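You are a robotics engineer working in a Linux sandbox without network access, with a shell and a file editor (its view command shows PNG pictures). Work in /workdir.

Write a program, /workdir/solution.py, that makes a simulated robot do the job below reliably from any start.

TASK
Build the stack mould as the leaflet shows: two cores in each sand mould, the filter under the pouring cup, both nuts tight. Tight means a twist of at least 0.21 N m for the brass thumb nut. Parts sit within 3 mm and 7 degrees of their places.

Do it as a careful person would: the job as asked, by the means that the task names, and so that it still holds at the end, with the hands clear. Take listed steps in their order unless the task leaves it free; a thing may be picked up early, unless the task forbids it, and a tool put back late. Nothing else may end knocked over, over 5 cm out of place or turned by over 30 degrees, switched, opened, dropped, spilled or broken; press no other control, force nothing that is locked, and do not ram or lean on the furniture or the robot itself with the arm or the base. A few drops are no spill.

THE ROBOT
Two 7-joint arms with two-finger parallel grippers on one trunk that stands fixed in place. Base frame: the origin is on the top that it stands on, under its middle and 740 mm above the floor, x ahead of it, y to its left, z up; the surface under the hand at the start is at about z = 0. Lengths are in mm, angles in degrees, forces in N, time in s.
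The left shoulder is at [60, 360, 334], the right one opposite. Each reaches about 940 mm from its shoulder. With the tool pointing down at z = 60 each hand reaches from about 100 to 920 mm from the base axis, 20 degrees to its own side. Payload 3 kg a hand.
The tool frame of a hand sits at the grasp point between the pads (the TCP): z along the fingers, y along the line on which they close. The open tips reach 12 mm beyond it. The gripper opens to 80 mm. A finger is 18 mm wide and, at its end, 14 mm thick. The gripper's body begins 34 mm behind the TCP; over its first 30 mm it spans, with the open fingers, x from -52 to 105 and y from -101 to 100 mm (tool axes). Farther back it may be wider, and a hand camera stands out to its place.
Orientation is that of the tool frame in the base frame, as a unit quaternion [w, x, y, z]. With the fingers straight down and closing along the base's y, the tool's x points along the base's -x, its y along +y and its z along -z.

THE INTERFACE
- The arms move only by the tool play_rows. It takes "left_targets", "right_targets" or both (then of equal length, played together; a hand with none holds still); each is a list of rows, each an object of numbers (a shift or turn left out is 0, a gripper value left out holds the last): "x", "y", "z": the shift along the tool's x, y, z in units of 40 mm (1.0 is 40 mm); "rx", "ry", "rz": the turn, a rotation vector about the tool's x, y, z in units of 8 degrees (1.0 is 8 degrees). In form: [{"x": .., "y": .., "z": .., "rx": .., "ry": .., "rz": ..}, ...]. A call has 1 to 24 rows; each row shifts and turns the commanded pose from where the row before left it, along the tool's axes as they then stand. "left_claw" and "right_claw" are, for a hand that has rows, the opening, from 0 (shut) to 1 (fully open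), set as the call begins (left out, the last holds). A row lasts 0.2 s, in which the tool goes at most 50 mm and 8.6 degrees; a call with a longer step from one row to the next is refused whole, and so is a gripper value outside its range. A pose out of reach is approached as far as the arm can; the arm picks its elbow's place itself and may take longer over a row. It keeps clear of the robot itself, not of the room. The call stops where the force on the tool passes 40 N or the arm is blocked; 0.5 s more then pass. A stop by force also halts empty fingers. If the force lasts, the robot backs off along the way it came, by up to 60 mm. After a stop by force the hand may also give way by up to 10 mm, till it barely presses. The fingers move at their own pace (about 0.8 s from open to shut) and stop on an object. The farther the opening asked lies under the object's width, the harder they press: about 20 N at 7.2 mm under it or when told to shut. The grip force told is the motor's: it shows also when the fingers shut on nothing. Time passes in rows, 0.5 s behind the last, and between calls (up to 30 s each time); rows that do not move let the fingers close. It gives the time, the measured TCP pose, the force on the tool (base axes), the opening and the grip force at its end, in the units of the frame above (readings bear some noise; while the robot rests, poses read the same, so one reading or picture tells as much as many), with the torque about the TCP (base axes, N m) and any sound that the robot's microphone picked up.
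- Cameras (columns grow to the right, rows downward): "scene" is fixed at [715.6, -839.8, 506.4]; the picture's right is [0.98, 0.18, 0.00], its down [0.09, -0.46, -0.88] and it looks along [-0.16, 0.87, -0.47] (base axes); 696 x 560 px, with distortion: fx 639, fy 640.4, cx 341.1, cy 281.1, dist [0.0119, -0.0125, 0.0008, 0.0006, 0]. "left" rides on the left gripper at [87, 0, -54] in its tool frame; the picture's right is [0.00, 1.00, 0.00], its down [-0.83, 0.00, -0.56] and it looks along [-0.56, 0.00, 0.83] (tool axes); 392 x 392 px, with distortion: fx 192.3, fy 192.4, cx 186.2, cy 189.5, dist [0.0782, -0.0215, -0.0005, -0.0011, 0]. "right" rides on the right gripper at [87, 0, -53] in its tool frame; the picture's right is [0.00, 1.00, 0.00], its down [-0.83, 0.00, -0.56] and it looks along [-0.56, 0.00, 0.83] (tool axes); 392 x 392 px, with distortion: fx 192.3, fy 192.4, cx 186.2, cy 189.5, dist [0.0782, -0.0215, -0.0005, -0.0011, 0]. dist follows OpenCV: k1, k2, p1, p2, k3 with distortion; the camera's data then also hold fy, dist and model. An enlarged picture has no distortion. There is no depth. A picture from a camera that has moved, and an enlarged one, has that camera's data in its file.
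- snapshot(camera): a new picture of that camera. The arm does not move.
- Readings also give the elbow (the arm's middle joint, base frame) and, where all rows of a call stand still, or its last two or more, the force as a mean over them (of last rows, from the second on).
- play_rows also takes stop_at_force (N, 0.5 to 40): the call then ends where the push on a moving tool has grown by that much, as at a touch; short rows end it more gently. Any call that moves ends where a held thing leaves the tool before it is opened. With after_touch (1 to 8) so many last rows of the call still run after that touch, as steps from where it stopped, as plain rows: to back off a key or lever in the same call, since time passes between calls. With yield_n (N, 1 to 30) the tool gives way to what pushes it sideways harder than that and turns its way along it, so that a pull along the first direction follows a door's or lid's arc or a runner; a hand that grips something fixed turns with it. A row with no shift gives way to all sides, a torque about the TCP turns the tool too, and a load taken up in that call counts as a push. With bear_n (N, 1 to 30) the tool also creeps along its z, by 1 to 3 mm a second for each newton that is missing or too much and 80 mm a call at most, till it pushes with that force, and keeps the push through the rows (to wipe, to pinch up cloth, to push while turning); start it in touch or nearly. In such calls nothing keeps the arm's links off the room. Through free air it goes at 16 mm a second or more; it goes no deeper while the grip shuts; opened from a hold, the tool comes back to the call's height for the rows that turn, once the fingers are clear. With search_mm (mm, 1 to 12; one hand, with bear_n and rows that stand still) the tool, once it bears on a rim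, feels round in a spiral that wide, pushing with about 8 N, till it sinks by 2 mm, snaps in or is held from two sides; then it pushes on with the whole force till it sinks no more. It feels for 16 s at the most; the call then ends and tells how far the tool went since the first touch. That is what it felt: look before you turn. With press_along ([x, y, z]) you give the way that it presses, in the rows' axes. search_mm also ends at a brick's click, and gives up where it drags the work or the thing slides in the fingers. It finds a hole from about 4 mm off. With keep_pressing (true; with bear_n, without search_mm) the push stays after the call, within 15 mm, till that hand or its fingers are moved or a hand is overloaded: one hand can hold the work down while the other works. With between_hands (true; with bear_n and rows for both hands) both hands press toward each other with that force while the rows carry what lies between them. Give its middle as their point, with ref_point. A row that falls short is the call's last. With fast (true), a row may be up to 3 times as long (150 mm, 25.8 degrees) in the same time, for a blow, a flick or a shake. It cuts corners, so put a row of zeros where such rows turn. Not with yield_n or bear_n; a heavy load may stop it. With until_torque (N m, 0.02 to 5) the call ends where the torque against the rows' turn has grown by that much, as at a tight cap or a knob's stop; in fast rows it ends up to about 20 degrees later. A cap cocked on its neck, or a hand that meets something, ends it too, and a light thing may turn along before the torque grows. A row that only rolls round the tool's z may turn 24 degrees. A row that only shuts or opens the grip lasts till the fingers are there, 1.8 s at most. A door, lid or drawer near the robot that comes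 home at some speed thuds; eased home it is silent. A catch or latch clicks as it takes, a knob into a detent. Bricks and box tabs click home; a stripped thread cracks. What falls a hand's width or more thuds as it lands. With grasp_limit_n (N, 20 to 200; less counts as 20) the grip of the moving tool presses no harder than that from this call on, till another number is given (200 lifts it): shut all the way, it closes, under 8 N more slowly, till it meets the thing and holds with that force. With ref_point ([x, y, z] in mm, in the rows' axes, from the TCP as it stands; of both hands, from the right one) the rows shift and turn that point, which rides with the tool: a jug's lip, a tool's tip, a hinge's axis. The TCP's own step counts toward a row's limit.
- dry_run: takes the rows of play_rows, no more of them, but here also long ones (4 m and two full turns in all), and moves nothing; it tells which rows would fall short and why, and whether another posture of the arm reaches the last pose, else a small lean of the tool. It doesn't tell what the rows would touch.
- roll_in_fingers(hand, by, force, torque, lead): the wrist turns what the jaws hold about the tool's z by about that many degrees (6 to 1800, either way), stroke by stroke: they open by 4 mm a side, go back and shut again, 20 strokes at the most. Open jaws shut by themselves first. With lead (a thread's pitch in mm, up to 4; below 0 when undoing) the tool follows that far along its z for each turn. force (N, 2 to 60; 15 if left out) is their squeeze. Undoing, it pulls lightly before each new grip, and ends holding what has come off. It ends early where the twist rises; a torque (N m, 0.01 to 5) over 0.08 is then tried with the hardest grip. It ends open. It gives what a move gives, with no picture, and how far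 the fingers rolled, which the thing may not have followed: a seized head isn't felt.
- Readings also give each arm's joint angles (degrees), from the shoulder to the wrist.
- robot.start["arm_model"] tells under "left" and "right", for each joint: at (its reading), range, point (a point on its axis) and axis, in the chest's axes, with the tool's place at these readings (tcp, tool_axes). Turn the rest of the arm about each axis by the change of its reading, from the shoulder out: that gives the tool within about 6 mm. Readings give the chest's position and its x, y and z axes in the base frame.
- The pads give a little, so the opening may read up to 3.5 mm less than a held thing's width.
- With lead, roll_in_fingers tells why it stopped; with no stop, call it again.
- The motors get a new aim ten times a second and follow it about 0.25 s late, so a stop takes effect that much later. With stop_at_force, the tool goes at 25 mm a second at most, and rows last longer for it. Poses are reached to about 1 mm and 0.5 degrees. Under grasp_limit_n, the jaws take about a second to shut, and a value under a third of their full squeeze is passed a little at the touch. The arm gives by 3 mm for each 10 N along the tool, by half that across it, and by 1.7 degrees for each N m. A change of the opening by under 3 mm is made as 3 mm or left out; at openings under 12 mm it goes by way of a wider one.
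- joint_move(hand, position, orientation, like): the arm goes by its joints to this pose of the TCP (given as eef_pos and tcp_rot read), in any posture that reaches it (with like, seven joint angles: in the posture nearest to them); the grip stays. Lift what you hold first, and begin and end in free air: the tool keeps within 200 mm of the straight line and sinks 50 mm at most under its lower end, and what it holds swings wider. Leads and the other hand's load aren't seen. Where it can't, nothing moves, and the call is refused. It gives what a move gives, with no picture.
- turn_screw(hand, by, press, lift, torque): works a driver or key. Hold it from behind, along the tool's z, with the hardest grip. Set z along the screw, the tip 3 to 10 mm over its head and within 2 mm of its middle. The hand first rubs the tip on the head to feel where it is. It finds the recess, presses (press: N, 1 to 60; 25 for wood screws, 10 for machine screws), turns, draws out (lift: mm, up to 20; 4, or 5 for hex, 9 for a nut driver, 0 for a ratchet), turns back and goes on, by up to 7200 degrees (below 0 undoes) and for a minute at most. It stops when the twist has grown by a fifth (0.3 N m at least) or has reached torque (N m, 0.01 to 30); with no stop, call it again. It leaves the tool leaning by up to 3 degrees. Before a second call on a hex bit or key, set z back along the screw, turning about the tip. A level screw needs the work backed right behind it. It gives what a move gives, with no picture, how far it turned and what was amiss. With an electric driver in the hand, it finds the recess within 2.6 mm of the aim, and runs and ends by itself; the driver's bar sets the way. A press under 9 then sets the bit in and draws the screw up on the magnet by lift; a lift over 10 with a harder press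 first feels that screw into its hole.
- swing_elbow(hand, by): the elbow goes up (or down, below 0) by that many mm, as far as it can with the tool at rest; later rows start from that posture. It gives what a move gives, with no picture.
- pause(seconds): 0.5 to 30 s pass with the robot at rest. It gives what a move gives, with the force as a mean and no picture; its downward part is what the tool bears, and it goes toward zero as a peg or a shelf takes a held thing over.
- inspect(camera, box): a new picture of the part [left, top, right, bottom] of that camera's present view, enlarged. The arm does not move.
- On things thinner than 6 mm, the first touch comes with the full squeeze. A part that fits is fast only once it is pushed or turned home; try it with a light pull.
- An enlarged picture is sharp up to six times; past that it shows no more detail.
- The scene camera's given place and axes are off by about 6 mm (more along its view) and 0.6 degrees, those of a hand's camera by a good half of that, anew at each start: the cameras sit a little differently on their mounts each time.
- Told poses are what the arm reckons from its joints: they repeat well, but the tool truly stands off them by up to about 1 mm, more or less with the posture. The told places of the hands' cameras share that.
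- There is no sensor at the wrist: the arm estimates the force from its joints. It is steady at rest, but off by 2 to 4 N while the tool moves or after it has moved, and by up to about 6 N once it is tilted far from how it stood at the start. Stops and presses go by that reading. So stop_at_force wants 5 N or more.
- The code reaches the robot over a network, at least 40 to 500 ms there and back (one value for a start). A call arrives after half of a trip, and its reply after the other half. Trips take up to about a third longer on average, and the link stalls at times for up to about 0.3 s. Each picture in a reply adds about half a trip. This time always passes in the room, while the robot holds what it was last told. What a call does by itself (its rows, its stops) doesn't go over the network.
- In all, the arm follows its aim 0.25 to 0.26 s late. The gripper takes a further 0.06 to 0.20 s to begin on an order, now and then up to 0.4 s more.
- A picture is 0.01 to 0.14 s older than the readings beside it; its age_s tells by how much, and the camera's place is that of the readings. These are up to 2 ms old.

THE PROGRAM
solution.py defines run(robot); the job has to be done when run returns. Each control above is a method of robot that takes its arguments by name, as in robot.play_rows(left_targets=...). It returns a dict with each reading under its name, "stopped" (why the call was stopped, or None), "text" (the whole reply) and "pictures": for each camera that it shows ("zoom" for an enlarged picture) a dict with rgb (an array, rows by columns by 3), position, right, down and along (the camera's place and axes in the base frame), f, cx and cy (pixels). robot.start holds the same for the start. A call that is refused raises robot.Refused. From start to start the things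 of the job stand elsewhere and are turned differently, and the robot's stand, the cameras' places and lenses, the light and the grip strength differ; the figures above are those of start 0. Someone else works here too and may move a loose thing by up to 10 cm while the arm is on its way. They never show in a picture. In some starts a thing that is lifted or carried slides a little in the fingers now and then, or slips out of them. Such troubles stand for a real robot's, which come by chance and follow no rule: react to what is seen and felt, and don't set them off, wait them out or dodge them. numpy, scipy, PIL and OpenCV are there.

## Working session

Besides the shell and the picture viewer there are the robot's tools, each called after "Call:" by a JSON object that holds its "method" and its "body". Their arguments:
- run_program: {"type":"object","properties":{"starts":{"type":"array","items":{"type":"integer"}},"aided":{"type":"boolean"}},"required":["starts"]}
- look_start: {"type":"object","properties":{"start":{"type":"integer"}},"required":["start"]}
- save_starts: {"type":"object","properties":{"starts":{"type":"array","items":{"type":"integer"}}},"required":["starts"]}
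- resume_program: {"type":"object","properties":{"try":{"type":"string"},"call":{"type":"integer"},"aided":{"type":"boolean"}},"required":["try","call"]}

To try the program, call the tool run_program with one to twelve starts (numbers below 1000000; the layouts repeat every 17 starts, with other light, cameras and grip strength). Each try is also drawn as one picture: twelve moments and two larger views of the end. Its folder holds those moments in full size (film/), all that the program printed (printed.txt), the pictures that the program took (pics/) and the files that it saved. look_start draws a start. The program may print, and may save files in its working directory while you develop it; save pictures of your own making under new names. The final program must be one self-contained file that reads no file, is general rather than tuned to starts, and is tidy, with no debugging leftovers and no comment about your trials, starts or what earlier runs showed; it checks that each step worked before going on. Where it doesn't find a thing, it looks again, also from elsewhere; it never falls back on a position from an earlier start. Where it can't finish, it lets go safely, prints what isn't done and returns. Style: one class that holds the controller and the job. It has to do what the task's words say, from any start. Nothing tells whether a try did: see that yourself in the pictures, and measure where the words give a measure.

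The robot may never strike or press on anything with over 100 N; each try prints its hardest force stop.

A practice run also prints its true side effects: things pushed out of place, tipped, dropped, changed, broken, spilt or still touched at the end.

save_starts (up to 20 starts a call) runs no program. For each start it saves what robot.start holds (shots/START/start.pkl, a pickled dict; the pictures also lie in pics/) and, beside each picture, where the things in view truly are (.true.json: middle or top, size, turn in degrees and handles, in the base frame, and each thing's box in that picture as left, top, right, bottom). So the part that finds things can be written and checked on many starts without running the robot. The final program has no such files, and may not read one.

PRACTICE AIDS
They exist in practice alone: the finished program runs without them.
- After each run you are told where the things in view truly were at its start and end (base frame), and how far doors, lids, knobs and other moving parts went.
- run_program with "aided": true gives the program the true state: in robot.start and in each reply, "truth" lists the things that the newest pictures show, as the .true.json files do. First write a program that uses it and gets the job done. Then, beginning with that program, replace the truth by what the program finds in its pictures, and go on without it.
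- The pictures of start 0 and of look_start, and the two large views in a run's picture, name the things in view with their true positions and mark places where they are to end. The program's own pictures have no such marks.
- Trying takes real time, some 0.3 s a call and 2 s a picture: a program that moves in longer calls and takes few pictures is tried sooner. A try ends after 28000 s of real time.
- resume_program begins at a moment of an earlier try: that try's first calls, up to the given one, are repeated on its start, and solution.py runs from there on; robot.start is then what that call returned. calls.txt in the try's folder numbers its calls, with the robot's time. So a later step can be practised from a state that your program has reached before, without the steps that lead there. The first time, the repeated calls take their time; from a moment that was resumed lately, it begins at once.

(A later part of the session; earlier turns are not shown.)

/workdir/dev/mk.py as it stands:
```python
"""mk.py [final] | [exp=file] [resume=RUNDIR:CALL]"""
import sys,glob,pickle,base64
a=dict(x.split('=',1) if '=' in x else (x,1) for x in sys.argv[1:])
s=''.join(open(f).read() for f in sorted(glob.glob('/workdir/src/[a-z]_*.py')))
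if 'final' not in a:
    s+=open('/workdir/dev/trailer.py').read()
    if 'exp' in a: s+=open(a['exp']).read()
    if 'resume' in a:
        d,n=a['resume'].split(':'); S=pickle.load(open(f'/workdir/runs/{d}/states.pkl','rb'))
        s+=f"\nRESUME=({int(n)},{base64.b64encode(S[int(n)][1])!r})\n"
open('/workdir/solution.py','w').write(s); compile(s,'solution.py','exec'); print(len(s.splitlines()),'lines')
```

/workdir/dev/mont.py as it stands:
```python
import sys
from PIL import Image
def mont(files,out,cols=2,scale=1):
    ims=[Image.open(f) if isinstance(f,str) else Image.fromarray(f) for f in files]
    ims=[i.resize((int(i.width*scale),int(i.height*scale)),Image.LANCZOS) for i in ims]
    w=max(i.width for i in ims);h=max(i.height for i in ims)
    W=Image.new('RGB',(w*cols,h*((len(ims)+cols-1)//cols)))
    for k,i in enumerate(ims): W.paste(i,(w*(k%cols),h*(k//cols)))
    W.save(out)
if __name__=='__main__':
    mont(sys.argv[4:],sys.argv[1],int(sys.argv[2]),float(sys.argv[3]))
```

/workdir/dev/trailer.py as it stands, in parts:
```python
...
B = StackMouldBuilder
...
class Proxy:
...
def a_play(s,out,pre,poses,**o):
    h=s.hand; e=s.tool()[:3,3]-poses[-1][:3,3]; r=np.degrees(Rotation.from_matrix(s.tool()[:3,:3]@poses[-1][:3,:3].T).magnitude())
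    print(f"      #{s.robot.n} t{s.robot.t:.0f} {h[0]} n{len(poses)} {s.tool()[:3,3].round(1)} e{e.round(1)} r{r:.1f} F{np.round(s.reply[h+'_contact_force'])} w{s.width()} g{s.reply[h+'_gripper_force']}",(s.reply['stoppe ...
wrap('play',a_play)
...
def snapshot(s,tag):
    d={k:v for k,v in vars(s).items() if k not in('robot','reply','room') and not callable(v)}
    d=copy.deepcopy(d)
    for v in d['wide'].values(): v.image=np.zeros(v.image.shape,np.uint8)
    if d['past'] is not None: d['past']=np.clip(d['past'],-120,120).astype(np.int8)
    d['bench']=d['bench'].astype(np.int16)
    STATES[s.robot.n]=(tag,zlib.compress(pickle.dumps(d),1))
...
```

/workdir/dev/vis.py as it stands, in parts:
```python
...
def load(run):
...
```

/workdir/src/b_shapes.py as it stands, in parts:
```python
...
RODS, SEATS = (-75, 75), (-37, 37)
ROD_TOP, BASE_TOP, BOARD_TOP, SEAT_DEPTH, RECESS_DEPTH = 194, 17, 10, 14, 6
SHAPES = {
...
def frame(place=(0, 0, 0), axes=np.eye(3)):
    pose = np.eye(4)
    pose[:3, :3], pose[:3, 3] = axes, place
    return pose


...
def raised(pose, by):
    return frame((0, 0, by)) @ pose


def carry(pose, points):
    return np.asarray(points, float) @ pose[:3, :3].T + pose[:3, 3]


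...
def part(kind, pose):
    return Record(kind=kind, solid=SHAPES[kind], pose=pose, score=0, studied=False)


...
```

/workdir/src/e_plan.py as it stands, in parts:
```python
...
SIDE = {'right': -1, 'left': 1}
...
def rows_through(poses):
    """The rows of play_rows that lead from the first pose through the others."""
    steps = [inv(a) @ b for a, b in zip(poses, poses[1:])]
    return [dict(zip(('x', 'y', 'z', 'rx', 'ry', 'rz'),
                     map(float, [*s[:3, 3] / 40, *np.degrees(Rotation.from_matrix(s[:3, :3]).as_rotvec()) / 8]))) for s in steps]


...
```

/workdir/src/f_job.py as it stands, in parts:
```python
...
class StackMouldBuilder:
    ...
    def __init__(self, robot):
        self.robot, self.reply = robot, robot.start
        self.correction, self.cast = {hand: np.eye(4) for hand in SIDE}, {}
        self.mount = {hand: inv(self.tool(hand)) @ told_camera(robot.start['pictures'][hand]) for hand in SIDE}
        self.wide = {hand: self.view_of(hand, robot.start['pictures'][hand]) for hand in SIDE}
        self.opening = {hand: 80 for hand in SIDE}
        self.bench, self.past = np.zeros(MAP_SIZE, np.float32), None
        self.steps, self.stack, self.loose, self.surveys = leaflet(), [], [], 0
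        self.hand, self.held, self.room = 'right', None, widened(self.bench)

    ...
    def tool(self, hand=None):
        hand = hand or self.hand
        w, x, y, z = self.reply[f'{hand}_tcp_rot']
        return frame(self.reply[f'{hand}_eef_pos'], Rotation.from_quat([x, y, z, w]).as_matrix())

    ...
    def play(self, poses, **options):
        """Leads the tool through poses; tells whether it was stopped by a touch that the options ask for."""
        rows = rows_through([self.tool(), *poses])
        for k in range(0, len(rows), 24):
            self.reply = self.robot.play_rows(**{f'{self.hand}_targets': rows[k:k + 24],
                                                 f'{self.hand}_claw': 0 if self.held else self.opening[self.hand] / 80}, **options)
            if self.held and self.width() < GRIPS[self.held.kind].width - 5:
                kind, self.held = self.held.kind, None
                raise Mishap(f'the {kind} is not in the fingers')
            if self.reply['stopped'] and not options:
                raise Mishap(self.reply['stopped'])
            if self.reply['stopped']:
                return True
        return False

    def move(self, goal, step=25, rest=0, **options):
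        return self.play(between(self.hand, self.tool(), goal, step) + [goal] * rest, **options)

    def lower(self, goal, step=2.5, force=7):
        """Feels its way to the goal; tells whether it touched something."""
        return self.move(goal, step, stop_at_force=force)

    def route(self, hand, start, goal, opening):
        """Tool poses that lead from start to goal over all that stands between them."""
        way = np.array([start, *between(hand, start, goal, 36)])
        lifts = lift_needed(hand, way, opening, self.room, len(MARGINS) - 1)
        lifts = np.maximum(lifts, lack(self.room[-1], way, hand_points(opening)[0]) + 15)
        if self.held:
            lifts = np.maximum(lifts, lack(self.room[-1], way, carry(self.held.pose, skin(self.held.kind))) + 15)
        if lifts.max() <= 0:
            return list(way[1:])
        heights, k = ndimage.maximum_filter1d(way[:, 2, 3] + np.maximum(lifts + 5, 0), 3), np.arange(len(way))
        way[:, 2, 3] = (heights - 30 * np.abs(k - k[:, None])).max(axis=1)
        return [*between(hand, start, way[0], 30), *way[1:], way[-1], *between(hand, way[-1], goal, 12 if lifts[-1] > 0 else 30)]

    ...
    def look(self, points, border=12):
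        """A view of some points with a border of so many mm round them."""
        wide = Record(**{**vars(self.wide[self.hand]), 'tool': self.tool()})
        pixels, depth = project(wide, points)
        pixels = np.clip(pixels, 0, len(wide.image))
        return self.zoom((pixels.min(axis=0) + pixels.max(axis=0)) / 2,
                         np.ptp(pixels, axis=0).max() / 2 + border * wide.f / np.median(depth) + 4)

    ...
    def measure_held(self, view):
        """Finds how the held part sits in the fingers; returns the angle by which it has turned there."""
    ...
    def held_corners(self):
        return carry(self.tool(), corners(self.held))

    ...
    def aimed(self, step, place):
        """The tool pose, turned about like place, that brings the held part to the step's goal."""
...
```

```bash
cd /workdir; sed -n 60,90p runs/019_start37/calls.txt | cut -c1-330; grep -n "" runs/019_start37/printed.txt | sed -n 40,75p | cut -c1-260
```

```text
60 93.6 s play_rows
61 93.7 s inspect
62 95.0 s play_rows
63 96.4 s play_rows
64 97.4 s play_rows
65 98.7 s play_rows
66 101.3 s play_rows
67 101.4 s inspect
68 103.4 s play_rows
69 103.5 s inspect
70 104.7 s play_rows
71 105.7 s play_rows
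72 107.9 s play_rows
73 108.1 s inspect
74 110.1 s play_rows
75 111.6 s play_rows
76 114.6 s play_rows
77 114.8 s inspect
78 115.0 s inspect
79 115.2 s inspect
80 115.5 s inspect
81 115.7 s inspect
82 115.9 s inspect
83 118.1 s play_rows
84 118.2 s inspect
85 118.5 s inspect
86 118.7 s inspect
87 118.9 s inspect
88 119.2 s inspect
89 119.4 s inspect
90 122.5 s play_rows
40:      #60 t94 l n4 [418.5 197.7  62.1] e[-0.2  0.3 -0.2] r0.4 F[ 0. -1.  0.] w25.1 g0.0  
41:   confirm v33 True mould [454.8 220.7  26. ] yaw 2.5 lean 0.7 s0.74 moved [-0.   0.2  0.3] sup [0.72 0.72] | true [455.0, 221.0, 24.0] -177.0 0
42:      #62 t95 l n2 [418.4 197.7  56.7] e[-0.3  0.1  0.7] r0.5 F[-0. -1. -1.] w25.1 g0.0  
43:      #63 t96 l n4 [419.1 197.6  45.9] e[ 0.4  0.  -0.3] r0.2 F[-0. -0.  1.] w25.1 g0.1  
44:      #64 t97 l n1 [419.4 197.5  45.9] e[ 0.3 -0.1  0. ] r0.3 F[ 1. -0.  1.] w11.3 g37.8  
45:      #65 t99 l n3 [419.3 197.7  61.6] e[-0.1  0.2 -0.3] r0.3 F[ 0. -1. -4.] w11.1 g37.6  
46:      #66 t101 l n9 [489.7  64.2 281.9] e[-1.2  0.7  0.2] r0.0 F[-1. -0. -3.] w11.1 g38.2  
47:   holder v34 base [451.   49.6  98. ] yaw 161.9 lean 0.0 s0.50 moved [0.64 2.75 1.05] sup [0.62] | true [451.0, 49.0, 97.0] 162.0 0
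48:      #68 t103 l n6 [409.8  39.9 242.5] e[ 0.3 -0.3 -0.2] r0.3 F[ 0. -0. -4.] w11.1 g38.1  
49:   held v35 turn 2.4 shift [0.89 0.59 2.5 ] sup [0.77] mould [450.   50.6 221.3] yaw -18.0 lean 2.1 s0.00 | true [450.0, 50.0, 219.0] 162.0 2
50:      #70 t105 l n2 [409.6  38.7 237.4] e[-0.3 -0.2  0.1] r0.4 F[-1. -0. -3.] w11.1 g37.2  
51:      #71 t106 l n2 [410.   38.7 233. ] e[ 0.1 -0.2  0.2] r0.2 F[-0. -1. -3.] w11.1 g38.6  
52:      #72 t108 l n8 [410.6  38.9 219.9] e[ 0.7  0.  -0.4] r0.1 F[-0. -0. -3.] w11.1 g37.9  
53:   held v36 turn 0.6 shift [ 0.04 -0.1   0.14] sup [0.81] mould [451.6  50.1 200.1] yaw -18.1 lean 0.5 s0.00 | true [451.0, 50.0, 198.0] 162.0 0
54:      #74 t110 l n21 [411.5  38.5 200.8] e[  1.6  -0.4 144.5] r0.8 F[-1. -0. -2.] w11.1 g38.6 stopped in row 4 (left hand): the force on the tool changed  
55:   !play: the mould is not in the fingers
56:   !insert: the mould is not in the fingers
57:   !attempt: the mould is not in the fingers
58:Trying again: the mould is not in the fingers
59:      #76 t115 l n12 [439.7 370.8 440.6] e[ 0.1  0.2 -0.4] r0.2 F[-1.  0.  0.] w79.4 g0.1  
60:      #83 t118 l n7 [650.  330.7 440.6] e[ 0.4  0.1 -0.4] r0.1 F[-0. -0.  1.] w79.4 g0.1  
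61:      #90 t122 l n10 [399.2 469.2 330.1] e[-0.8 -0.8  0.1] r0.2 F[ 1. -1.  1.] w79.4 g0.1  
62:      #91 t125 r n11 [ 252.2 -188.8  441.1] e[-0.4  0.2 -0.3] r0.3 F[ 1.  0. -1.] w79.9 g0.1  
63:      #98 t129 r n10 [ 563.2 -129.   440.5] e[ 0.6 -0.  -0.9] r0.4 F[ 0. -1. -0.] w79.9 g0.0  
64:     mould [ 420.7 -152.7   25.2] yaw 13.6 lean 0.2 s0.83
65:     mould [ 438.6 -354.    25.6] yaw 165.9 lean 0.6 s0.79
66:     mould [ 463.7 -242.4   25.1] yaw -0.1 lean 2.4 s0.74
67:     cover [449.9 306.8  22.5] yaw 2.8 lean 1.2 s0.71
68:     plate [446.2 395.   24.7] yaw 2.6 lean 0.5 s0.69
69:     mould [430.1  49.7  26.6] yaw 164.3 lean 2.1 s0.61
70:     core [ 640.5 -133.7   22. ] yaw -0.0 lean 0.0 s0.73
71:     collar [574.9 358.1  16.1] yaw -0.0 lean 0.0 s0.61
72:     core [ 585.9 -408.1   12. ] yaw 0.0 lean 0.0 s0.74
73:     core [ 594.2 -212.3   22. ] yaw -0.0 lean 0.0 s0.69
74:     core [ 625.3 -244.5   22. ] yaw 0.0 lean 0.0 s0.69
75:     core [ 626.1 -322.6   22. ] yaw 0.0 lean 0.0 s0.67
```

View /workdir/runs/019_start37/film.png

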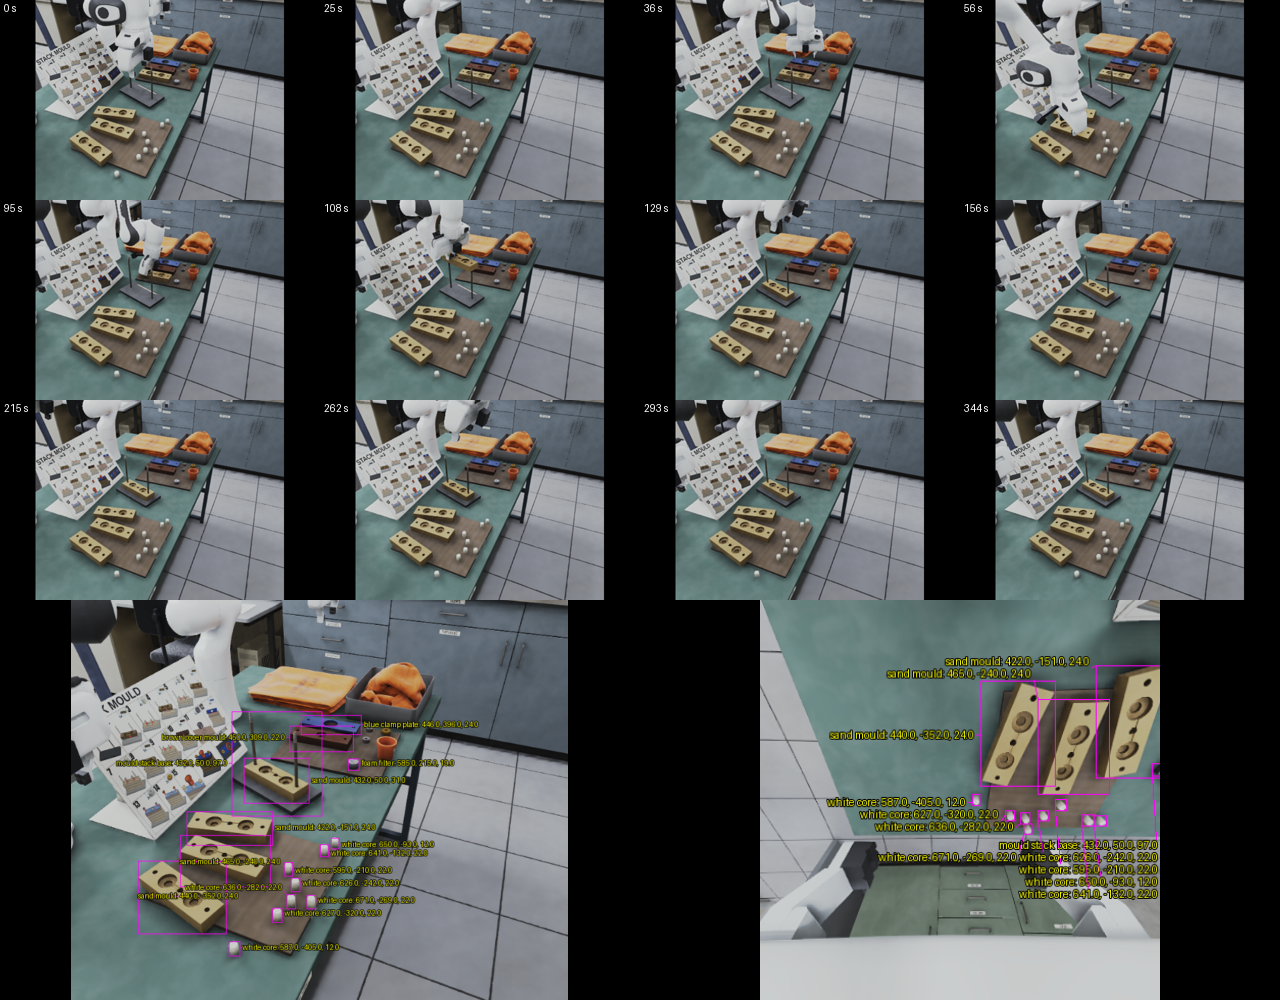

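```bash
cd /workdir; ls runs/019_start37/film runs/019_start37/pics | head -30; grep -h "stopped in row" runs/*/printed.txt | cut -c1-400 | sort | uniq -c | sort -rn | head -12
```

```text
runs/019_start37/film:
00_0s.png
01_25s.png
02_36s.png
03_56s.png
04_95s.png
05_108s.png
06_129s.png
07_156s.png
08_215s.png
09_262s.png
10_293s.png
11_344s.png

runs/019_start37/pics:
000_left.json
000_left.png
000_right.json
000_right.png
000_scene.json
000_scene.png
002_zoom.json
002_zoom.png
003_zoom.json
003_zoom.png
004_zoom.json
004_zoom.png
005_zoom.json
005_zoom.png
006_zoom.json
      1 r [ 530. -190.   45.] err [-0.6 -0.7  4.9] rot [0. 0. 0.] F [0.1, 0.2, -2.2] M [0.02, 0.21, -0.08] w 0.0 30.4 stop stopped in row 6 (right hand): the force on the tool changed by as much as was asked; the commanded pose now lies on the row's line, as far along as the tool got t 8.9
      1 r [ 502. -190.   35.] err [0.  0.3 7.2] rot [0. 0. 0.] F [-0.7, 0.2, -1.5] M [0.26, -0.11, 0.02] w 0.0 31.0 stop stopped in row 9 (right hand): the force on the tool changed by as much as was asked; the commanded pose now lies on the row's line, as far along as the tool got t 5.4
      1 r [ 428.  -256.2   43.5] err [0.2 0.  0.1] rot [-0.22  1.02 -0.13] F [-0.2, 0.6, -2.4] M [0.13, 0.04, 0.13] w 26.1 0.0 stop stopped in row 3 (right hand): the force on the tool changed by as much as was asked; the commanded pose now lies on the row's line, as far along as the tool got t 44.6
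      1 r [ 428.  -168.2   44.5] err [0.5 0.7 4.3] rot [ 0.33 -0.94  0.14] F [-2.0, -0.6, -4.1] M [0.24, -0.24, 0.13] w 11.2 41.0 stop stopped in row 6 (right hand): the force on the tool changed by as much as was asked; the commanded pose now lies on the row's line, as far along as the tool got t 38.6
      1       #74 t110 l n21 [411.5  38.5 200.8] e[  1.6  -0.4 144.5] r0.8 F[-1. -0. -2.] w11.1 g38.6 stopped in row 4 (left hand): the force on the tool changed  
```

```bash
cd /workdir; cat > dev/x2.py <<'E'
def run(robot):
    s=B.__new__(B); s.robot=Proxy(robot); s.reply=robot.start; s.hand='left'; s.held=part('mould',np.eye(4)); s.opening={'left':25}
    print(robot.start.get('text','')[:300], list(robot.start))
    r=robot.pause(seconds=0.5); s.reply=r
    print(r['text'])
    p0=s.tool()
    def info(tag):
        r=robot.snapshot(camera='scene')
        print(tag,[(t['name'],t['centre'],t['yaw'],t['tilt']) for t in r.get('truth',[]) if abs(t['centre'][1]-50)<30], s.reply['left_moment'])
    info('a')
    try:
        s.lower(raised(p0,-163),8,10); print(s.reply['text']); info('b')
        robot.inspect(camera='left',box=[60,60,330,330])
        for k in range(4):
            s.move(raised(s.tool(),8),10); info('c')
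    except Mishap as e: print(e); print(s.reply['text']); info('d')
E
python dev/mk.py exp=dev/x2.py
```

```text
1405 lines
```

Call:
{"method": "resume_program", "body": {"try": "019_start37", "call": 72, "aided": true}}

```text
start 37: the program ran to its end; ended at 116 s after 13 calls; force stops 0; side effects: sm mould3 is still touched; picture: runs/020_start37/film.png
truly, at the start (base frame, mm): mould stack base middle [451.0, 49.0, 97.0], turned 162.0 degrees; sand mould middle [440.0, -352.0, 24.0], turned 166.0 degrees; white core middle [627.0, -320.0, 22.0], turned 146.0 degrees; white core middle [626.0, -242.0, 22.0], turned 174.0 degrees; sand mould middle [465.0, -240.0, 24.0], turned -180.0 degrees; white core middle [636.0, -282.0, 22.0], turned -67.0 degrees; white core middle [587.0, -405.0, 12.0], turned -54.0 degrees; sand mould middle [422.0, -151.0, 24.0], turned -166.0 degrees; white core middle [595.0, -210.0, 22.0], turned 90.0 degrees; white core middle [671.0, -269.0, 22.0], turned -115.0 degrees; sand mould middle [455.0, 221.0, 24.0], turned -177.0 degrees; white core middle [650.0, -93.0, 12.0], turned -6.0 degrees; white core middle [641.0, -132.0, 22.0], turned 38.0 degrees; brown cover mould middle [450.0, 309.0, 22.0], turned -177.0 degrees; foam filter middle [585.0, 215.0, 19.0], turned 93.0 degrees; blue clamp plate middle [446.0, 396.0, 24.0], turned -177.0 degrees
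truly, at the end (base frame, mm): mould stack base middle [451.0, 49.0, 97.0], turned 162.0 degrees; sand mould middle [440.0, -352.0, 24.0], turned 166.0 degrees; white core middle [627.0, -320.0, 22.0], turned 146.0 degrees; white core middle [626.0, -242.0, 22.0], turned 174.0 degrees; sand mould middle [465.0, -240.0, 24.0], turned -180.0 degrees; white core middle [636.0, -282.0, 22.0], turned -67.0 degrees; white core middle [587.0, -405.0, 12.0], turned -54.0 degrees; sand mould middle [422.0, -151.0, 24.0], turned -166.0 degrees; white core middle [595.0, -210.0, 22.0], turned 90.0 degrees; white core middle [671.0, -269.0, 22.0], turned -115.0 degrees; sand mould middle [451.0, 50.0, 212.0], turned 162.0 degrees; white core middle [650.0, -93.0, 12.0], turned -6.0 degrees; white core middle [641.0, -132.0, 22.0], turned 38.0 degrees; brown cover mould middle [450.0, 309.0, 22.0], turned -177.0 degrees; foam filter middle [585.0, 215.0, 19.0], turned 93.0 degrees; blue clamp plate middle [446.0, 396.0, 24.0], turned -177.0 degrees
-0.78, -0.37]
right_moment: [0.1, 0.06, 0.01]
right_grip_width: 79.9
right_gripper_force: 0.1
right_joint angles: [-45.8, -37.5, 25.6, 151.2, 17.0, 64.5, -32.8]
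right_elbow: [-7.1, -239.1, 629.9]
chest position: [0.1, -0.0, 334.0]
chest axes: [[1.0, 0.0, -0.0001], [0.0, 1.0, 0.0], [0.0001, 0.0, 1.0]]
a [('mould stack base', [451.0, 49.0, 97.0], 162.0, 0), ('sand mould', [451.0, 50.0, 198.0], 162.0, 0)] [0.05, 0.06, -0.09]
      #1 t111 l n21 [411.1  38.6 203.5] e[  0.4  -0.4 146.5] r0.3 F[-1. -1. -1.] w11.1 g37.6 stopped in row 4 (left hand): the force on the tool changed  
t: 111.1
left_eef_pos: [411.1, 38.6, 203.5]
left_tcp_rot: [-0.083, 0.155, 0.984, 0.029]
left_contact_force: [-0.6, -0.8, -1.4]
left_moment: [-0.01, -0.24, -0.03]
left_grip_width: 11.1
left_gripper_force: 37.6
left_joint angles: [43.0, 3.3, -1.2, 133.3, 3.0, 53.2, 21.9]
left_elbow: [135.1, 293.0, 644.9]
right_eef_pos: [400.7, -470.6, 328.7]
right_tcp_rot: [0.0, -0.003, 1.0, 0.001]
right_contact_force: [-0.2, -1.1, -0.2]
right_moment: [0.15, 0.02, -0.01]
right_grip_width: 79.9
right_gripper_force: 0.0
right_joint angles: [-45.8, -37.5, 25.6, 151.2, 17.0, 64.5, -32.8]
right_elbow: [-7.1, -239.1, 629.9]
left joints allow a turn about the tool's z of: [230.0, -90.0]
chest position: [0.1, -0.0, 334.0]
chest axes: [[1.0, 0.0, 0.0], [0.0, 1.0, 0.0], [0.0, 0.0, 1.0]]
stopped in row 4 (left hand): the force on the tool changed by as much as was asked; the commanded pose now lies on the row's line, as far along as the tool got
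b [('mould stack base', [451.0, 49.0, 97.0], 162.0, 0), ('sand mould', [452.0, 50.0, 182.0], 162.0, 2)] [-0.01, -0.24, -0.03]
      #2 t112 l n1 [410.4  39.4 210.8] e[-0.7  0.8 -0.7] r0.5 F[-1. -1. -4.] w11.1 g38.3  
c [('mould stack base', [451.0, 49.0, 97.0], 162.0, 0), ('sand mould', [451.0, 50.0, 188.0], 162.0, 1)] [0.08, -0.02, -0.12]
      #3 t114 l n1 [410.8  39.3 219.3] e[ 0.4 -0.1  0.5] r0.0 F[-1. -1. -3.] w11.1 g38.4  
c [('mould stack base', [451.0, 49.0, 97.0], 162.0, 0), ('sand mould', [451.0, 50.0, 196.0], 162.0, 1)] [0.1, -0.08, -0.13]
      #4 t114 l n1 [410.6  38.8 227.1] e[-0.2 -0.5 -0.2] r0.0 F[-2.  0. -3.] w11.1 g38.2  
c [('mould stack base', [451.0, 49.0, 97.0], 162.0, 0), ('sand mould', [451.0, 50.0, 204.0], 162.0, 1)] [0.07, -0.17, -0.14]
      #5 t116 l n1 [410.2  39.4 235.3] e[-0.4  0.6  0.2] r0.0 F[-1. -1. -4.] w11.1 g38.1  
c [('mould stack base', [451.0, 49.0, 97.0], 162.0, 0), ('sand mould', [451.0, 50.0, 212.0], 162.0, 1)] [0.11, -0.09, -0.07]
```

```bash
cd /workdir; sed -i "s/(s.reply\['stopped'\] or '')\[:60\]/(s.reply['stopped'] or '').replace('the force on the tool changed by as much as was asked','TOUCH').replace(\"; the commanded pose now lies on the row's line, as far along as the tool got\",'')[:150]/" dev/trailer.py
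sed -i "s/ w{s.width()} g/ M{np.round(s.reply[h+'_moment'],2)} w{s.width()} g/" dev/trailer.py
cat > dev/x2.py <<'E'
def run(robot):
    s=B.__new__(B); s.robot=Proxy(robot); s.reply=robot.start; s.hand='left'; s.held=part('mould',np.eye(4)); s.opening={'left':25}
    p0=s.tool(); cmd=[p0.copy()]
    def info(tag):
        r=robot.inspect(camera='left',box=[0,60,391,391])
        print(tag,[(t['centre'],t['yaw'],t['tilt']) for t in r.get('truth',[]) if abs(t['centre'][1]-50)<30 and 'sand' in t['name']])
    def go(d,n=1):
        goal=frame(d)@cmd[0]; way=[frame(np.array(d)*(k+1)/n)@cmd[0] for k in range(n)]
        r=s.reply=robot.play_rows(left_targets=rows_through([cmd[0]]+way+[goal])); cmd[0]=goal
        print('cmd',(goal-p0)[:3,3].round(1),'is',(s.tool()-p0)[:3,3].round(1),'rot',np.degrees(Rotation.from_matrix(s.tool()[:3,:3]@p0[:3,:3].T).as_rotvec()).round(1),r['left_contact_force'],r['left_moment'],r['left_grip_width'],r['stopped'] or '')
        return r['left_contact_force']
    go((0,0,-6),2)
    for d in (1,)*4+(-1,)*8+(1,)*4: go((d,0,0))
    for d in (1,)*4+(-1,)*8+(1,)*4: go((0,d,0))
    go((1.5,0,0))
    for k in range(16):
        if go((0,0,-1.5))[2]>9: break
    info('a')
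    for k in range(4): go((-0.7,0,0))
    info('b')
E
python dev/mk.py exp=dev/x2.py
```

```text
1409 lines
```

Call:
{"method": "resume_program", "body": {"try": "019_start37", "call": 72, "aided": true}}

```text
start 37: the program ran to its end; ended at 161 s after 52 calls; force stops 0; side effects: sm mould3 is still touched; picture: runs/021_start37/film.png
truly, at the start (base frame, mm): mould stack base middle [451.0, 49.0, 97.0], turned 162.0 degrees; sand mould middle [440.0, -352.0, 24.0], turned 166.0 degrees; white core middle [627.0, -320.0, 22.0], turned 146.0 degrees; white core middle [626.0, -242.0, 22.0], turned 174.0 degrees; sand mould middle [465.0, -240.0, 24.0], turned -180.0 degrees; white core middle [636.0, -282.0, 22.0], turned -67.0 degrees; white core middle [587.0, -405.0, 12.0], turned -54.0 degrees; sand mould middle [422.0, -151.0, 24.0], turned -166.0 degrees; white core middle [595.0, -210.0, 22.0], turned 90.0 degrees; white core middle [671.0, -269.0, 22.0], turned -115.0 degrees; sand mould middle [455.0, 221.0, 24.0], turned -177.0 degrees; white core middle [650.0, -93.0, 12.0], turned -6.0 degrees; white core middle [641.0, -132.0, 22.0], turned 38.0 degrees; brown cover mould middle [450.0, 309.0, 22.0], turned -177.0 degrees; foam filter middle [585.0, 215.0, 19.0], turned 93.0 degrees; blue clamp plate middle [446.0, 396.0, 24.0], turned -177.0 degrees
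truly, at the end (base frame, mm): mould stack base middle [451.0, 49.0, 97.0], turned 162.0 degrees; sand mould middle [440.0, -352.0, 24.0], turned 166.0 degrees; white core middle [627.0, -320.0, 22.0], turned 146.0 degrees; white core middle [626.0, -242.0, 22.0], turned 174.0 degrees; sand mould middle [465.0, -240.0, 24.0], turned -180.0 degrees; white core middle [636.0, -282.0, 22.0], turned -67.0 degrees; white core middle [587.0, -405.0, 12.0], turned -54.0 degrees; sand mould middle [422.0, -151.0, 24.0], turned -166.0 degrees; white core middle [595.0, -210.0, 22.0], turned 90.0 degrees; white core middle [671.0, -269.0, 22.0], turned -115.0 degrees; sand mould middle [452.0, 50.0, 176.0], turned 162.0 degrees; white core middle [650.0, -93.0, 12.0], turned -6.0 degrees; white core middle [641.0, -132.0, 22.0], turned 38.0 degrees; brown cover mould middle [450.0, 309.0, 22.0], turned -177.0 degrees; foam filter middle [585.0, 215.0, 19.0], turned 93.0 degrees; blue clamp plate middle [446.0, 396.0, 24.0], turned -177.0 degrees
.06, 0.05] 11.1 
cmd [ 0. -4. -6.] is [ 0.1 -1.9 -6.3] rot [ 0.4 -0.3 -0.3] [-0.9, 6.2, -2.7] [0.21, -0.13, 0.04] 11.1 
cmd [ 0. -3. -6.] is [ 0.1 -1.8 -6. ] rot [ 0.2 -0.2 -0.3] [1.0, 3.3, -4.5] [0.16, -0.13, 0.04] 11.1 
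cmd [ 0. -2. -6.] is [-0.1 -1.7 -6.1] rot [ 0.1 -0.2 -0.4] [-0.3, -0.2, -3.7] [0.12, -0.07, 0.04] 11.1 
cmd [ 0. -1. -6.] is [-0.7 -0.9 -6.5] rot [-0.1 -0.2 -0.5] [-0.2, -0.7, -3.7] [0.09, -0.03, -0.06] 11.1 
cmd [ 0.  0. -6.] is [ 0.  -0.2 -5.8] rot [-0.1 -0.2 -0.5] [-0.8, -0.5, -3.4] [0.12, -0.07, -0.04] 11.1 
cmd [ 1.5  0.  -6. ] is [ 1.1  0.4 -6.1] rot [-0.1 -0.2 -0.4] [-0.9, -0.9, -3.2] [0.12, -0.07, -0.01] 11.1 
cmd [ 1.5  0.  -7.5] is [ 1.   0.3 -7.6] rot [-0.1 -0.2 -0.5] [-0.1, -0.7, -4.4] [0.1, 0.05, -0.01] 11.1 
cmd [ 1.5  0.  -9. ] is [ 1.6  0.1 -8.9] rot [-0.1 -0.2 -0.5] [0.1, -1.3, -3.1] [0.08, -0.07, 0.01] 11.1 
cmd [  1.5   0.  -10.5] is [  1.5   0.3 -10.8] rot [-0.1 -0.2 -0.5] [0.2, -1.2, -2.7] [0.08, -0.07, -0.01] 11.1 
cmd [  1.5   0.  -12. ] is [  1.6   0.1 -11.7] rot [-0.1 -0.2 -0.5] [0.5, -0.7, -3.0] [0.03, -0.08, 0.01] 11.1 
cmd [  1.5   0.  -13.5] is [  1.4   0.2 -13.6] rot [-0.1 -0.2 -0.5] [0.5, -1.7, -3.3] [0.17, -0.08, 0.02] 11.1 
cmd [  1.5   0.  -15. ] is [  1.5   0.1 -15.4] rot [-0.1 -0.2 -0.5] [1.1, -1.8, -2.6] [0.18, -0.08, 0.04] 11.1 
cmd [  1.5   0.  -16.5] is [  1.3   0.1 -16.2] rot [-0.1 -0.2 -0.5] [-0.4, -1.9, -2.5] [0.24, -0.2, 0.02] 11.1 
cmd [  1.5   0.  -18. ] is [  1.5   0.2 -17.8] rot [ 0.  -0.4 -0.5] [-1.8, -1.7, -0.8] [0.24, -0.3, 0.03] 11.1 
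cmd [  1.5   0.  -19.5] is [  1.5   0.2 -17.9] rot [ 0.1 -0.5 -0.5] [-5.2, -1.6, 2.7] [0.32, -0.26, 0.01] 11.1 
cmd [  1.5   0.  -21. ] is [  1.3  -0.1 -18.4] rot [ 0.1 -0.5 -0.5] [-5.7, -1.1, 4.5] [0.31, -0.29, 0.01] 11.1 
cmd [  1.5   0.  -22.5] is [  1.3  -0.1 -18.4] rot [ 0.1 -0.5 -0.5] [-6.7, -0.3, 8.1] [0.33, -0.23, 0.02] 11.1 
cmd [  1.5   0.  -24. ] is [  1.3  -0.1 -18.4] rot [ 0.1 -0.5 -0.5] [-8.4, 1.0, 12.9] [0.35, -0.23, 0.03] 11.1 
a [([452.0, 50.0, 176.0], 162.0, 4)]
cmd [  0.8   0.  -24. ] is [  1.3  -0.2 -18.5] rot [ 0.2 -0.6 -0.5] [-5.7, 1.7, 12.6] [0.41, -0.22, -0.03] 11.1 
cmd [  0.1   0.  -24. ] is [  1.3  -0.2 -18.5] rot [ 0.1 -0.5 -0.5] [-4.1, -1.2, 11.5] [0.39, -0.18, 0.01] 10.8 
cmd [ -0.6   0.  -24. ] is [  1.3  -0.2 -18.5] rot [ 0.1 -0.5 -0.5] [-1.5, -0.5, 11.1] [0.4, -0.21, -0.01] 10.8 
cmd [ -1.3   0.  -24. ] is [  1.2  -0.2 -18.5] rot [-0.1 -0.6 -0.2] [2.6, -2.4, 9.4] [0.4, -0.19, 0.09] 10.8 
b [([452.0, 50.0, 176.0], 162.0, 4)]
```

```bash
cd /workdir; head -34 runs/021_start37/printed.txt; ls runs/021_start37/pics | tail -5
```

```text
cmd [ 0.  0. -6.] is [-0.4  0.1 -5.5] rot [0. 0. 0.] [-0.3, -0.1, -3.0] [0.0, 0.02, -0.04] 11.1 
cmd [ 1.  0. -6.] is [ 0.3  0.3 -5.6] rot [0. 0. 0.] [-0.3, -0.3, -3.1] [0.0, 0.03, -0.05] 11.1 
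cmd [ 2.  0. -6.] is [ 1.4 -0.2 -5.9] rot [0. 0. 0.] [-0.9, 0.2, -3.3] [-0.02, 0.05, -0.1] 11.1 
cmd [ 3.  0. -6.] is [ 1.4 -0.5 -6.1] rot [ 0.1 -0.1  0.1] [-4.9, 0.9, -2.1] [0.0, 0.0, -0.02] 11.1 
cmd [ 4.  0. -6.] is [ 1.4 -0.5 -6.1] rot [ 0.1 -0.  -0. ] [-7.9, 1.2, -1.4] [-0.03, -0.04, 0.0] 11.1 
cmd [ 3.  0. -6.] is [ 1.4 -0.4 -6.1] rot [ 0.1 -0.  -0. ] [-7.8, 1.2, -1.3] [-0.02, -0.05, -0.02] 11.1 
cmd [ 2.  0. -6.] is [ 1.4 -0.1 -6.1] rot [-0.  -0.1 -0. ] [-3.6, -0.4, -2.7] [-0.01, -0.06, -0.08] 11.1 
cmd [ 1.  0. -6.] is [ 1.3 -0.1 -6.3] rot [0. 0. 0.] [-0.5, -0.3, -3.5] [0.0, 0.0, -0.07] 11.1 
cmd [ 0.  0. -6.] is [-0.1 -0.2 -5.9] rot [0. 0. 0.] [-0.4, 0.5, -3.4] [-0.06, -0.01, -0.08] 11.1 
cmd [-1.  0. -6.] is [-1.2 -0.3 -6. ] rot [ 0.1 -0.1 -0. ] [0.9, 0.3, -3.9] [-0.01, 0.05, -0.06] 11.1 
cmd [-2.  0. -6.] is [-1.2  0.1 -6.2] rot [-0.  -0.1 -0. ] [4.2, -0.6, -4.0] [-0.03, 0.02, -0.11] 11.1 
cmd [-3.  0. -6.] is [-1.6  0.  -6. ] rot [-0.3 -0.3 -0.6] [4.4, -1.1, -3.9] [-0.09, -0.07, -0.09] 11.1 
cmd [-4.  0. -6.] is [-1.6  0.  -5.9] rot [-0.2 -0.4 -0.6] [7.3, -0.7, -4.9] [-0.07, -0.11, -0.12] 11.1 
cmd [-3.  0. -6.] is [-1.6  0.  -5.9] rot [-0.3 -0.3 -0.6] [4.8, -1.4, -4.4] [-0.07, -0.07, -0.09] 11.1 
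cmd [-2.  0. -6.] is [-1.4 -0.1 -6.1] rot [-0.1 -0.1 -0.6] [1.7, -0.2, -3.6] [-0.1, 0.02, -0.12] 11.1 
cmd [-1.  0. -6.] is [-1.4 -0.1 -6.1] rot [-0.1 -0.1 -0.6] [1.8, -0.2, -3.5] [-0.09, -0.01, -0.12] 11.1 
cmd [ 0.  0. -6.] is [ 0.4  0.  -5.8] rot [-0.   0.  -0.6] [-0.3, 0.5, -3.4] [-0.04, 0.03, -0.07] 11.1 
cmd [ 0.  1. -6.] is [-0.2  0.6 -6.2] rot [-0.1 -0.1 -0.2] [-1.7, -1.5, -3.7] [-0.07, 0.07, 0.06] 11.1 
cmd [ 0.  2. -6.] is [-0.1  0.8 -5.8] rot [-0.3 -0.2 -0.3] [-1.9, -4.6, -3.5] [-0.15, 0.04, 0.07] 11.1 
cmd [ 0.  3. -6.] is [-0.2  0.9 -5.7] rot [-0.4 -0.3 -0.3] [-0.8, -6.9, -4.0] [-0.18, 0.0, 0.08] 11.1 
cmd [ 0.  4. -6.] is [ 0.2  2.3 -5.4] rot [-0.4 -0.3 -0.3] [-1.4, -7.0, -3.5] [-0.17, -0.05, 0.09] 11.1 
cmd [ 0.  3. -6.] is [-0.2  1.1 -5.3] rot [-0.4 -0.3 -0.3] [-1.2, -6.9, -4.7] [-0.18, -0.07, 0.06] 11.1 
cmd [ 0.  2. -6.] is [-0.2  0.9 -5.4] rot [-0.3 -0.2 -0.3] [-2.1, -4.8, -3.8] [-0.1, -0.06, 0.05] 11.1 
cmd [ 0.  1. -6.] is [ 0.1  0.8 -5.7] rot [-0.2 -0.1 -0.3] [-2.6, -2.7, -3.6] [-0.02, -0.02, 0.01] 11.1 
cmd [ 0.  0. -6.] is [ 0.3  0.  -6.2] rot [-0.1 -0.1 -0.5] [-0.4, 0.1, -3.9] [0.02, 0.01, -0.05] 11.1 
cmd [ 0. -1. -6.] is [ 0.5 -1.2 -6.4] rot [-0.1 -0.1 -0.5] [-0.7, 0.3, -3.8] [0.0, -0.03, -0.05] 11.1 
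cmd [ 0. -2. -6.] is [-0.3 -1.7 -5.8] rot [ 0.1 -0.2 -0.4] [-0.6, 0.6, -4.0] [0.05, -0.05, 0.05] 11.1 
cmd [ 0. -3. -6.] is [ 0.1 -1.9 -6.1] rot [ 0.2 -0.2 -0.3] [-0.6, 2.1, -3.5] [0.17, -0.06, 0.05] 11.1 
cmd [ 0. -4. -6.] is [ 0.1 -1.9 -6.3] rot [ 0.4 -0.3 -0.3] [-0.9, 6.2, -2.7] [0.21, -0.13, 0.04] 11.1 
cmd [ 0. -3. -6.] is [ 0.1 -1.8 -6. ] rot [ 0.2 -0.2 -0.3] [1.0, 3.3, -4.5] [0.16, -0.13, 0.04] 11.1 
cmd [ 0. -2. -6.] is [-0.1 -1.7 -6.1] rot [ 0.1 -0.2 -0.4] [-0.3, -0.2, -3.7] [0.12, -0.07, 0.04] 11.1 
cmd [ 0. -1. -6.] is [-0.7 -0.9 -6.5] rot [-0.1 -0.2 -0.5] [-0.2, -0.7, -3.7] [0.09, -0.03, -0.06] 11.1 
cmd [ 0.  0. -6.] is [ 0.  -0.2 -5.8] rot [-0.1 -0.2 -0.5] [-0.8, -0.5, -3.4] [0.12, -0.07, -0.04] 11.1 
cmd [ 1.5  0.  -6. ] is [ 1.1  0.4 -6.1] rot [-0.1 -0.2 -0.4] [-0.9, -0.9, -3.2] [0.12, -0.07, -0.01] 11.1 
140_zoom.json
140_zoom.png
145_zoom.json
145_zoom.png
```

```bash
cd /workdir
python - <<'E'
import re
p='src/b_shapes.py'; s=open(p).read()
s=s.replace("ROD_TOP, BASE_TOP, BOARD_TOP, SEAT_DEPTH, RECESS_DEPTH = 194, 17, 10, 14, 6","ROD_TOP, THREAD_FOOT, BASE_TOP, BOARD_TOP, SEAT_DEPTH, RECESS_DEPTH = 194, 167.5, 17, 10, 14, 6")
s=s.replace('''def carry(pose, points):''','''def halfway(a, b):
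    return frame((a[:3, 3] + b[:3, 3]) / 2, Rotation.from_matrix([a[:3, :3], b[:3, :3]]).mean().as_matrix())


def carry(pose, points):''')
open(p,'w').write(s)
p='src/f_job.py'; s=open(p).read()
s=s.replace("""        self.opening = {hand: 80 for hand in SIDE}
""","""        self.opening, self.aim = {hand: 80 for hand in SIDE}, {hand: self.tool(hand) for hand in SIDE}
""")
s=s.replace("""        rows = rows_through([self.tool(), *poses])
""","""        rows = rows_through([halfway(self.aim[self.hand], self.tool()), *poses])
""")
s=s.replace("""/ 80}, **options)
""","""/ 80}, **options)
            self.aim[self.hand] = self.tool() if self.reply['stopped'] else poses[-1]
""")
s=s.replace('''    def route(self,''','''    def stir(self, start, depth, radius):
        """Sinks from start in small circles, so that a hole finds its way past a step; tells whether it was stopped."""
        turns = np.arange(1, 25) * 2 * np.pi / 5
        return self.play([frame((radius * np.cos(a), radius * np.sin(a), -depth * a / turns[-1])) @ start for a in turns], stop_at_force=9)

    def route(self,''')
open(p,'w').write(s)
E
cat > dev/x2.py <<'E'
def experiment(s):
    s.aim={h:s.tool(h) for h in SIDE}; s.hand='left'
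    s.correction['left'][:]=CORR; s.held=part('mould',HELD); s.opening['left']=25
    step=s.steps[0]; s.stack[0].pose=frame((0.5,0,1))@BASE; place=s.tool(); entry=THREAD_FOOT-step.z
    for off,rad in [((0,0),1.2),((1.4,0),1.2),((0,1.4),1.2),((-1.4,0),1.2),((0,-1.6),1.2),((1.4,1.4),1.2),((-1.4,-1.4),1.2),((2.5,0),1.2),((-2.5,0),1.2),((0,2.5),1.2),((2,0),0),((-2,0),0),((0,2),0),((0,-2),0)]:
        print('OFF',off,rad)
        t=frame((*off,0))@s.aimed(step,place)
        s.move(raised(t,entry+3),4)
        a=s.stir(raised(t,entry+3),6,rad) or s.lower(raised(t,entry-14),3,7)
        print('RESULT',a)
        s.measure_held(s.look(s.held_corners()))
        t=s.aimed(step,place); h=(s.tool()@s.held.pose)[2,3]-s.goal(step)[2,3]
        if a:
            s.move(raised(t,h+1.5),1.0,1)
            s.measure_held(s.look(s.held_corners())); t=s.aimed(step,place)
        s.move(raised(t,entry+8),3,0,stop_at_force=8)
        s.measure_held(s.look(s.held_corners()))
E
python - <<'E'
exec(open('/workdir/dev/vis.py').read())
view,L,V=load('019')
held=[l for l in L if 36 in l[1]][-1][3]; base=[l for l in L if 34 in l[1]][-1][3]
open('/workdir/dev/x2.py','a').write(f"CORR=np.array({V[36]['correction'].tolist()});HELD=np.array({held.tolist()});BASE=np.array({base.tolist()})\n")
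print(list(pickle.load(open('/workdir/runs/019_start37/states.pkl','rb'))))
E
grep STEP runs/019_start37/printed.txt
```

```text
[55]
STEP 17 mould 0 call 55 t 60 real 91
```

```bash
cd /workdir; python dev/mk.py exp=dev/x2.py resume=019_start37:55
```

```text
1419 lines
```

Call:
{"method": "resume_program", "body": {"try": "019_start37", "call": 72, "aided": true}}

```text
start 37: the program ran to its end; ended at 165 s after 36 calls; force stops 0; side effects: none; picture: runs/022_start37/film.png
truly, at the start (base frame, mm): mould stack base middle [451.0, 49.0, 97.0], turned 162.0 degrees; sand mould middle [440.0, -352.0, 24.0], turned 166.0 degrees; white core middle [627.0, -320.0, 22.0], turned 146.0 degrees; white core middle [626.0, -242.0, 22.0], turned 174.0 degrees; sand mould middle [465.0, -240.0, 24.0], turned -180.0 degrees; white core middle [636.0, -282.0, 22.0], turned -67.0 degrees; white core middle [587.0, -405.0, 12.0], turned -54.0 degrees; sand mould middle [422.0, -151.0, 24.0], turned -166.0 degrees; white core middle [595.0, -210.0, 22.0], turned 90.0 degrees; white core middle [671.0, -269.0, 22.0], turned -115.0 degrees; sand mould middle [455.0, 221.0, 24.0], turned -177.0 degrees; white core middle [650.0, -93.0, 12.0], turned -6.0 degrees; white core middle [641.0, -132.0, 22.0], turned 38.0 degrees; brown cover mould middle [450.0, 309.0, 22.0], turned -177.0 degrees; foam filter middle [585.0, 215.0, 19.0], turned 93.0 degrees; blue clamp plate middle [446.0, 396.0, 24.0], turned -177.0 degrees
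truly, at the end (base frame, mm): mould stack base middle [451.0, 49.0, 97.0], turned 162.0 degrees; sand mould middle [440.0, -352.0, 24.0], turned 166.0 degrees; white core middle [627.0, -320.0, 22.0], turned 146.0 degrees; white core middle [626.0, -242.0, 22.0], turned 174.0 degrees; sand mould middle [465.0, -240.0, 24.0], turned -180.0 degrees; white core middle [636.0, -282.0, 22.0], turned -67.0 degrees; white core middle [587.0, -405.0, 12.0], turned -54.0 degrees; sand mould middle [422.0, -151.0, 24.0], turned -166.0 degrees; white core middle [595.0, -210.0, 22.0], turned 90.0 degrees; white core middle [671.0, -269.0, 22.0], turned -115.0 degrees; sand mould middle [451.0, 49.0, 31.0], turned 162.0 degrees; white core middle [650.0, -93.0, 12.0], turned -6.0 degrees; white core middle [641.0, -132.0, 22.0], turned 38.0 degrees; brown cover mould middle [450.0, 309.0, 22.0], turned -177.0 degrees; foam filter middle [585.0, 215.0, 19.0], turned 93.0 degrees; blue clamp plate middle [446.0, 396.0, 24.0], turned -177.0 degrees
r0.2 F[-0. -1. -3.] M[ 0.09 -0.12 -0.12] w11.1 g37.8  
      #79 t149 l n24 [409.4  37.4 201.8] e[ 0.5 -0.1  0.3] r0.3 F[ 2.  1. -2.] M[ 0.14 -0.13 -0.11] w10.8 g37.9  
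      #80 t151 l n4 [409.2  37.7 192.3] e[ 0.7 -1.   1.8] r0.5 F[ 3. -2. -1.] M[ 0.08 -0.26 -0.14] w10.8 g37.9  
RESULT False
   held v8 turn 1.4 shift [ 0.19 -0.11  1.29] sup [0.78] mould [450.7  49.1 170.8] yaw -18.2 lean 0.9 s0.00 | true [450.0, 49.0, 169.0] 162.0 1
      #82 t153 l n7 [410.7  38.  202. ] e[  1.   -0.7 -10.8] r0.7 F[ 5. -1. -4.] M[ 0.03 -0.01 -0.08] w10.8 g38.0 stopped in row 6 (left hand): TOUCH 
   held v9 turn 3.0 shift [ 0.4  -0.41  2.85] sup [0.31] mould [451.5  49.4 177.9] yaw -18.1 lean 3.6 s0.00 | true [451.0, 49.0, 176.0] 162.0 4
OFF (0, -1.6) 1.2
      #84 t155 l n2 [409.9  37.6 207.4] e[ 0.7  0.5 -0.9] r0.6 F[12. -3. -7.] M[ 0.   -0.07 -0.13] w11.1 g37.8  
      #85 t159 l n24 [409.6  37.  204.5] e[0.1 1.1 2.2] r0.8 F[ 4. -1. -2.] M[ 0.06 -0.13 -0.02] w10.8 g37.9 stopped in row 19 (left hand): TOUCH 
RESULT True
   held v10 turn 4.3 shift [ 0.91 -0.18  3.28] sup [0.31] mould [451.5  48.6 180.1] yaw -18.0 lean 3.5 s0.00 | true [451.0, 48.0, 178.0] 162.0 4
      #87 t161 l n4 [408.4  37.4 202.3] e[ 0.1 -1.3 -1.2] r0.7 F[ 5. -2. -4.] M[ 0.09  0.05 -0.02] w10.8 g38.4  
   held v11 turn 1.7 shift [ 0.27 -0.17  1.11] sup [0.77] mould [451.   48.9 178.9] yaw -18.0 lean 2.3 s0.00 | true [451.0, 48.0, 177.0] 162.0 2
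      #89 t163 l n4 [409.6  37.2 206.4] e[ 1.7 -1.5 -7. ] r1.4 F[ 5. -1. -3.] M[ 0.01 -0.01 -0.02] w10.8 g37.7 stopped in row 4 (left hand): TOUCH 
   held v12 turn 3.2 shift [ 0.97 -0.35  2.75] sup [0.33] mould [451.5  48.6 180.9] yaw -18.0 lean 4.7 s0.00 | true [451.0, 48.0, 179.0] 162.0 5
OFF (1.4, 1.4) 1.2
   !play: the mould is not in the fingers
Traceback (most recent call last):
  File "solution.py", line 1394, in run
    try: experiment(s)
         ~~~~~~~~~~^^^
  File "solution.py", line 1407, in experiment
    s.move(raised(t,entry+3),4)
    ~~~~~~^^^^^^^^^^^^^^^^^^^^^
  File "solution.py", line 840, in move
    return self.play(between(self.hand, self.tool(), goal, step) + [goal] * rest, **options)
           ~~~~~~~~~^^^^^^^^^^^^^^^^^^^^^^^^^^^^^^^^^^^^^^^^^^^^^^^^^^^^^^^^^^^^^^^^^^^^^^^^
  File "solution.py", line 1333, in g
    try: out=f(self,*a,**k)
             ~^^^^^^^^^^^^^
  File "solution.py", line 832, in play
    raise Mishap(f'the {kind} is not in the fingers')
<run_path>.Mishap: the mould is not in the fingers

END t 164.6 real 121
```

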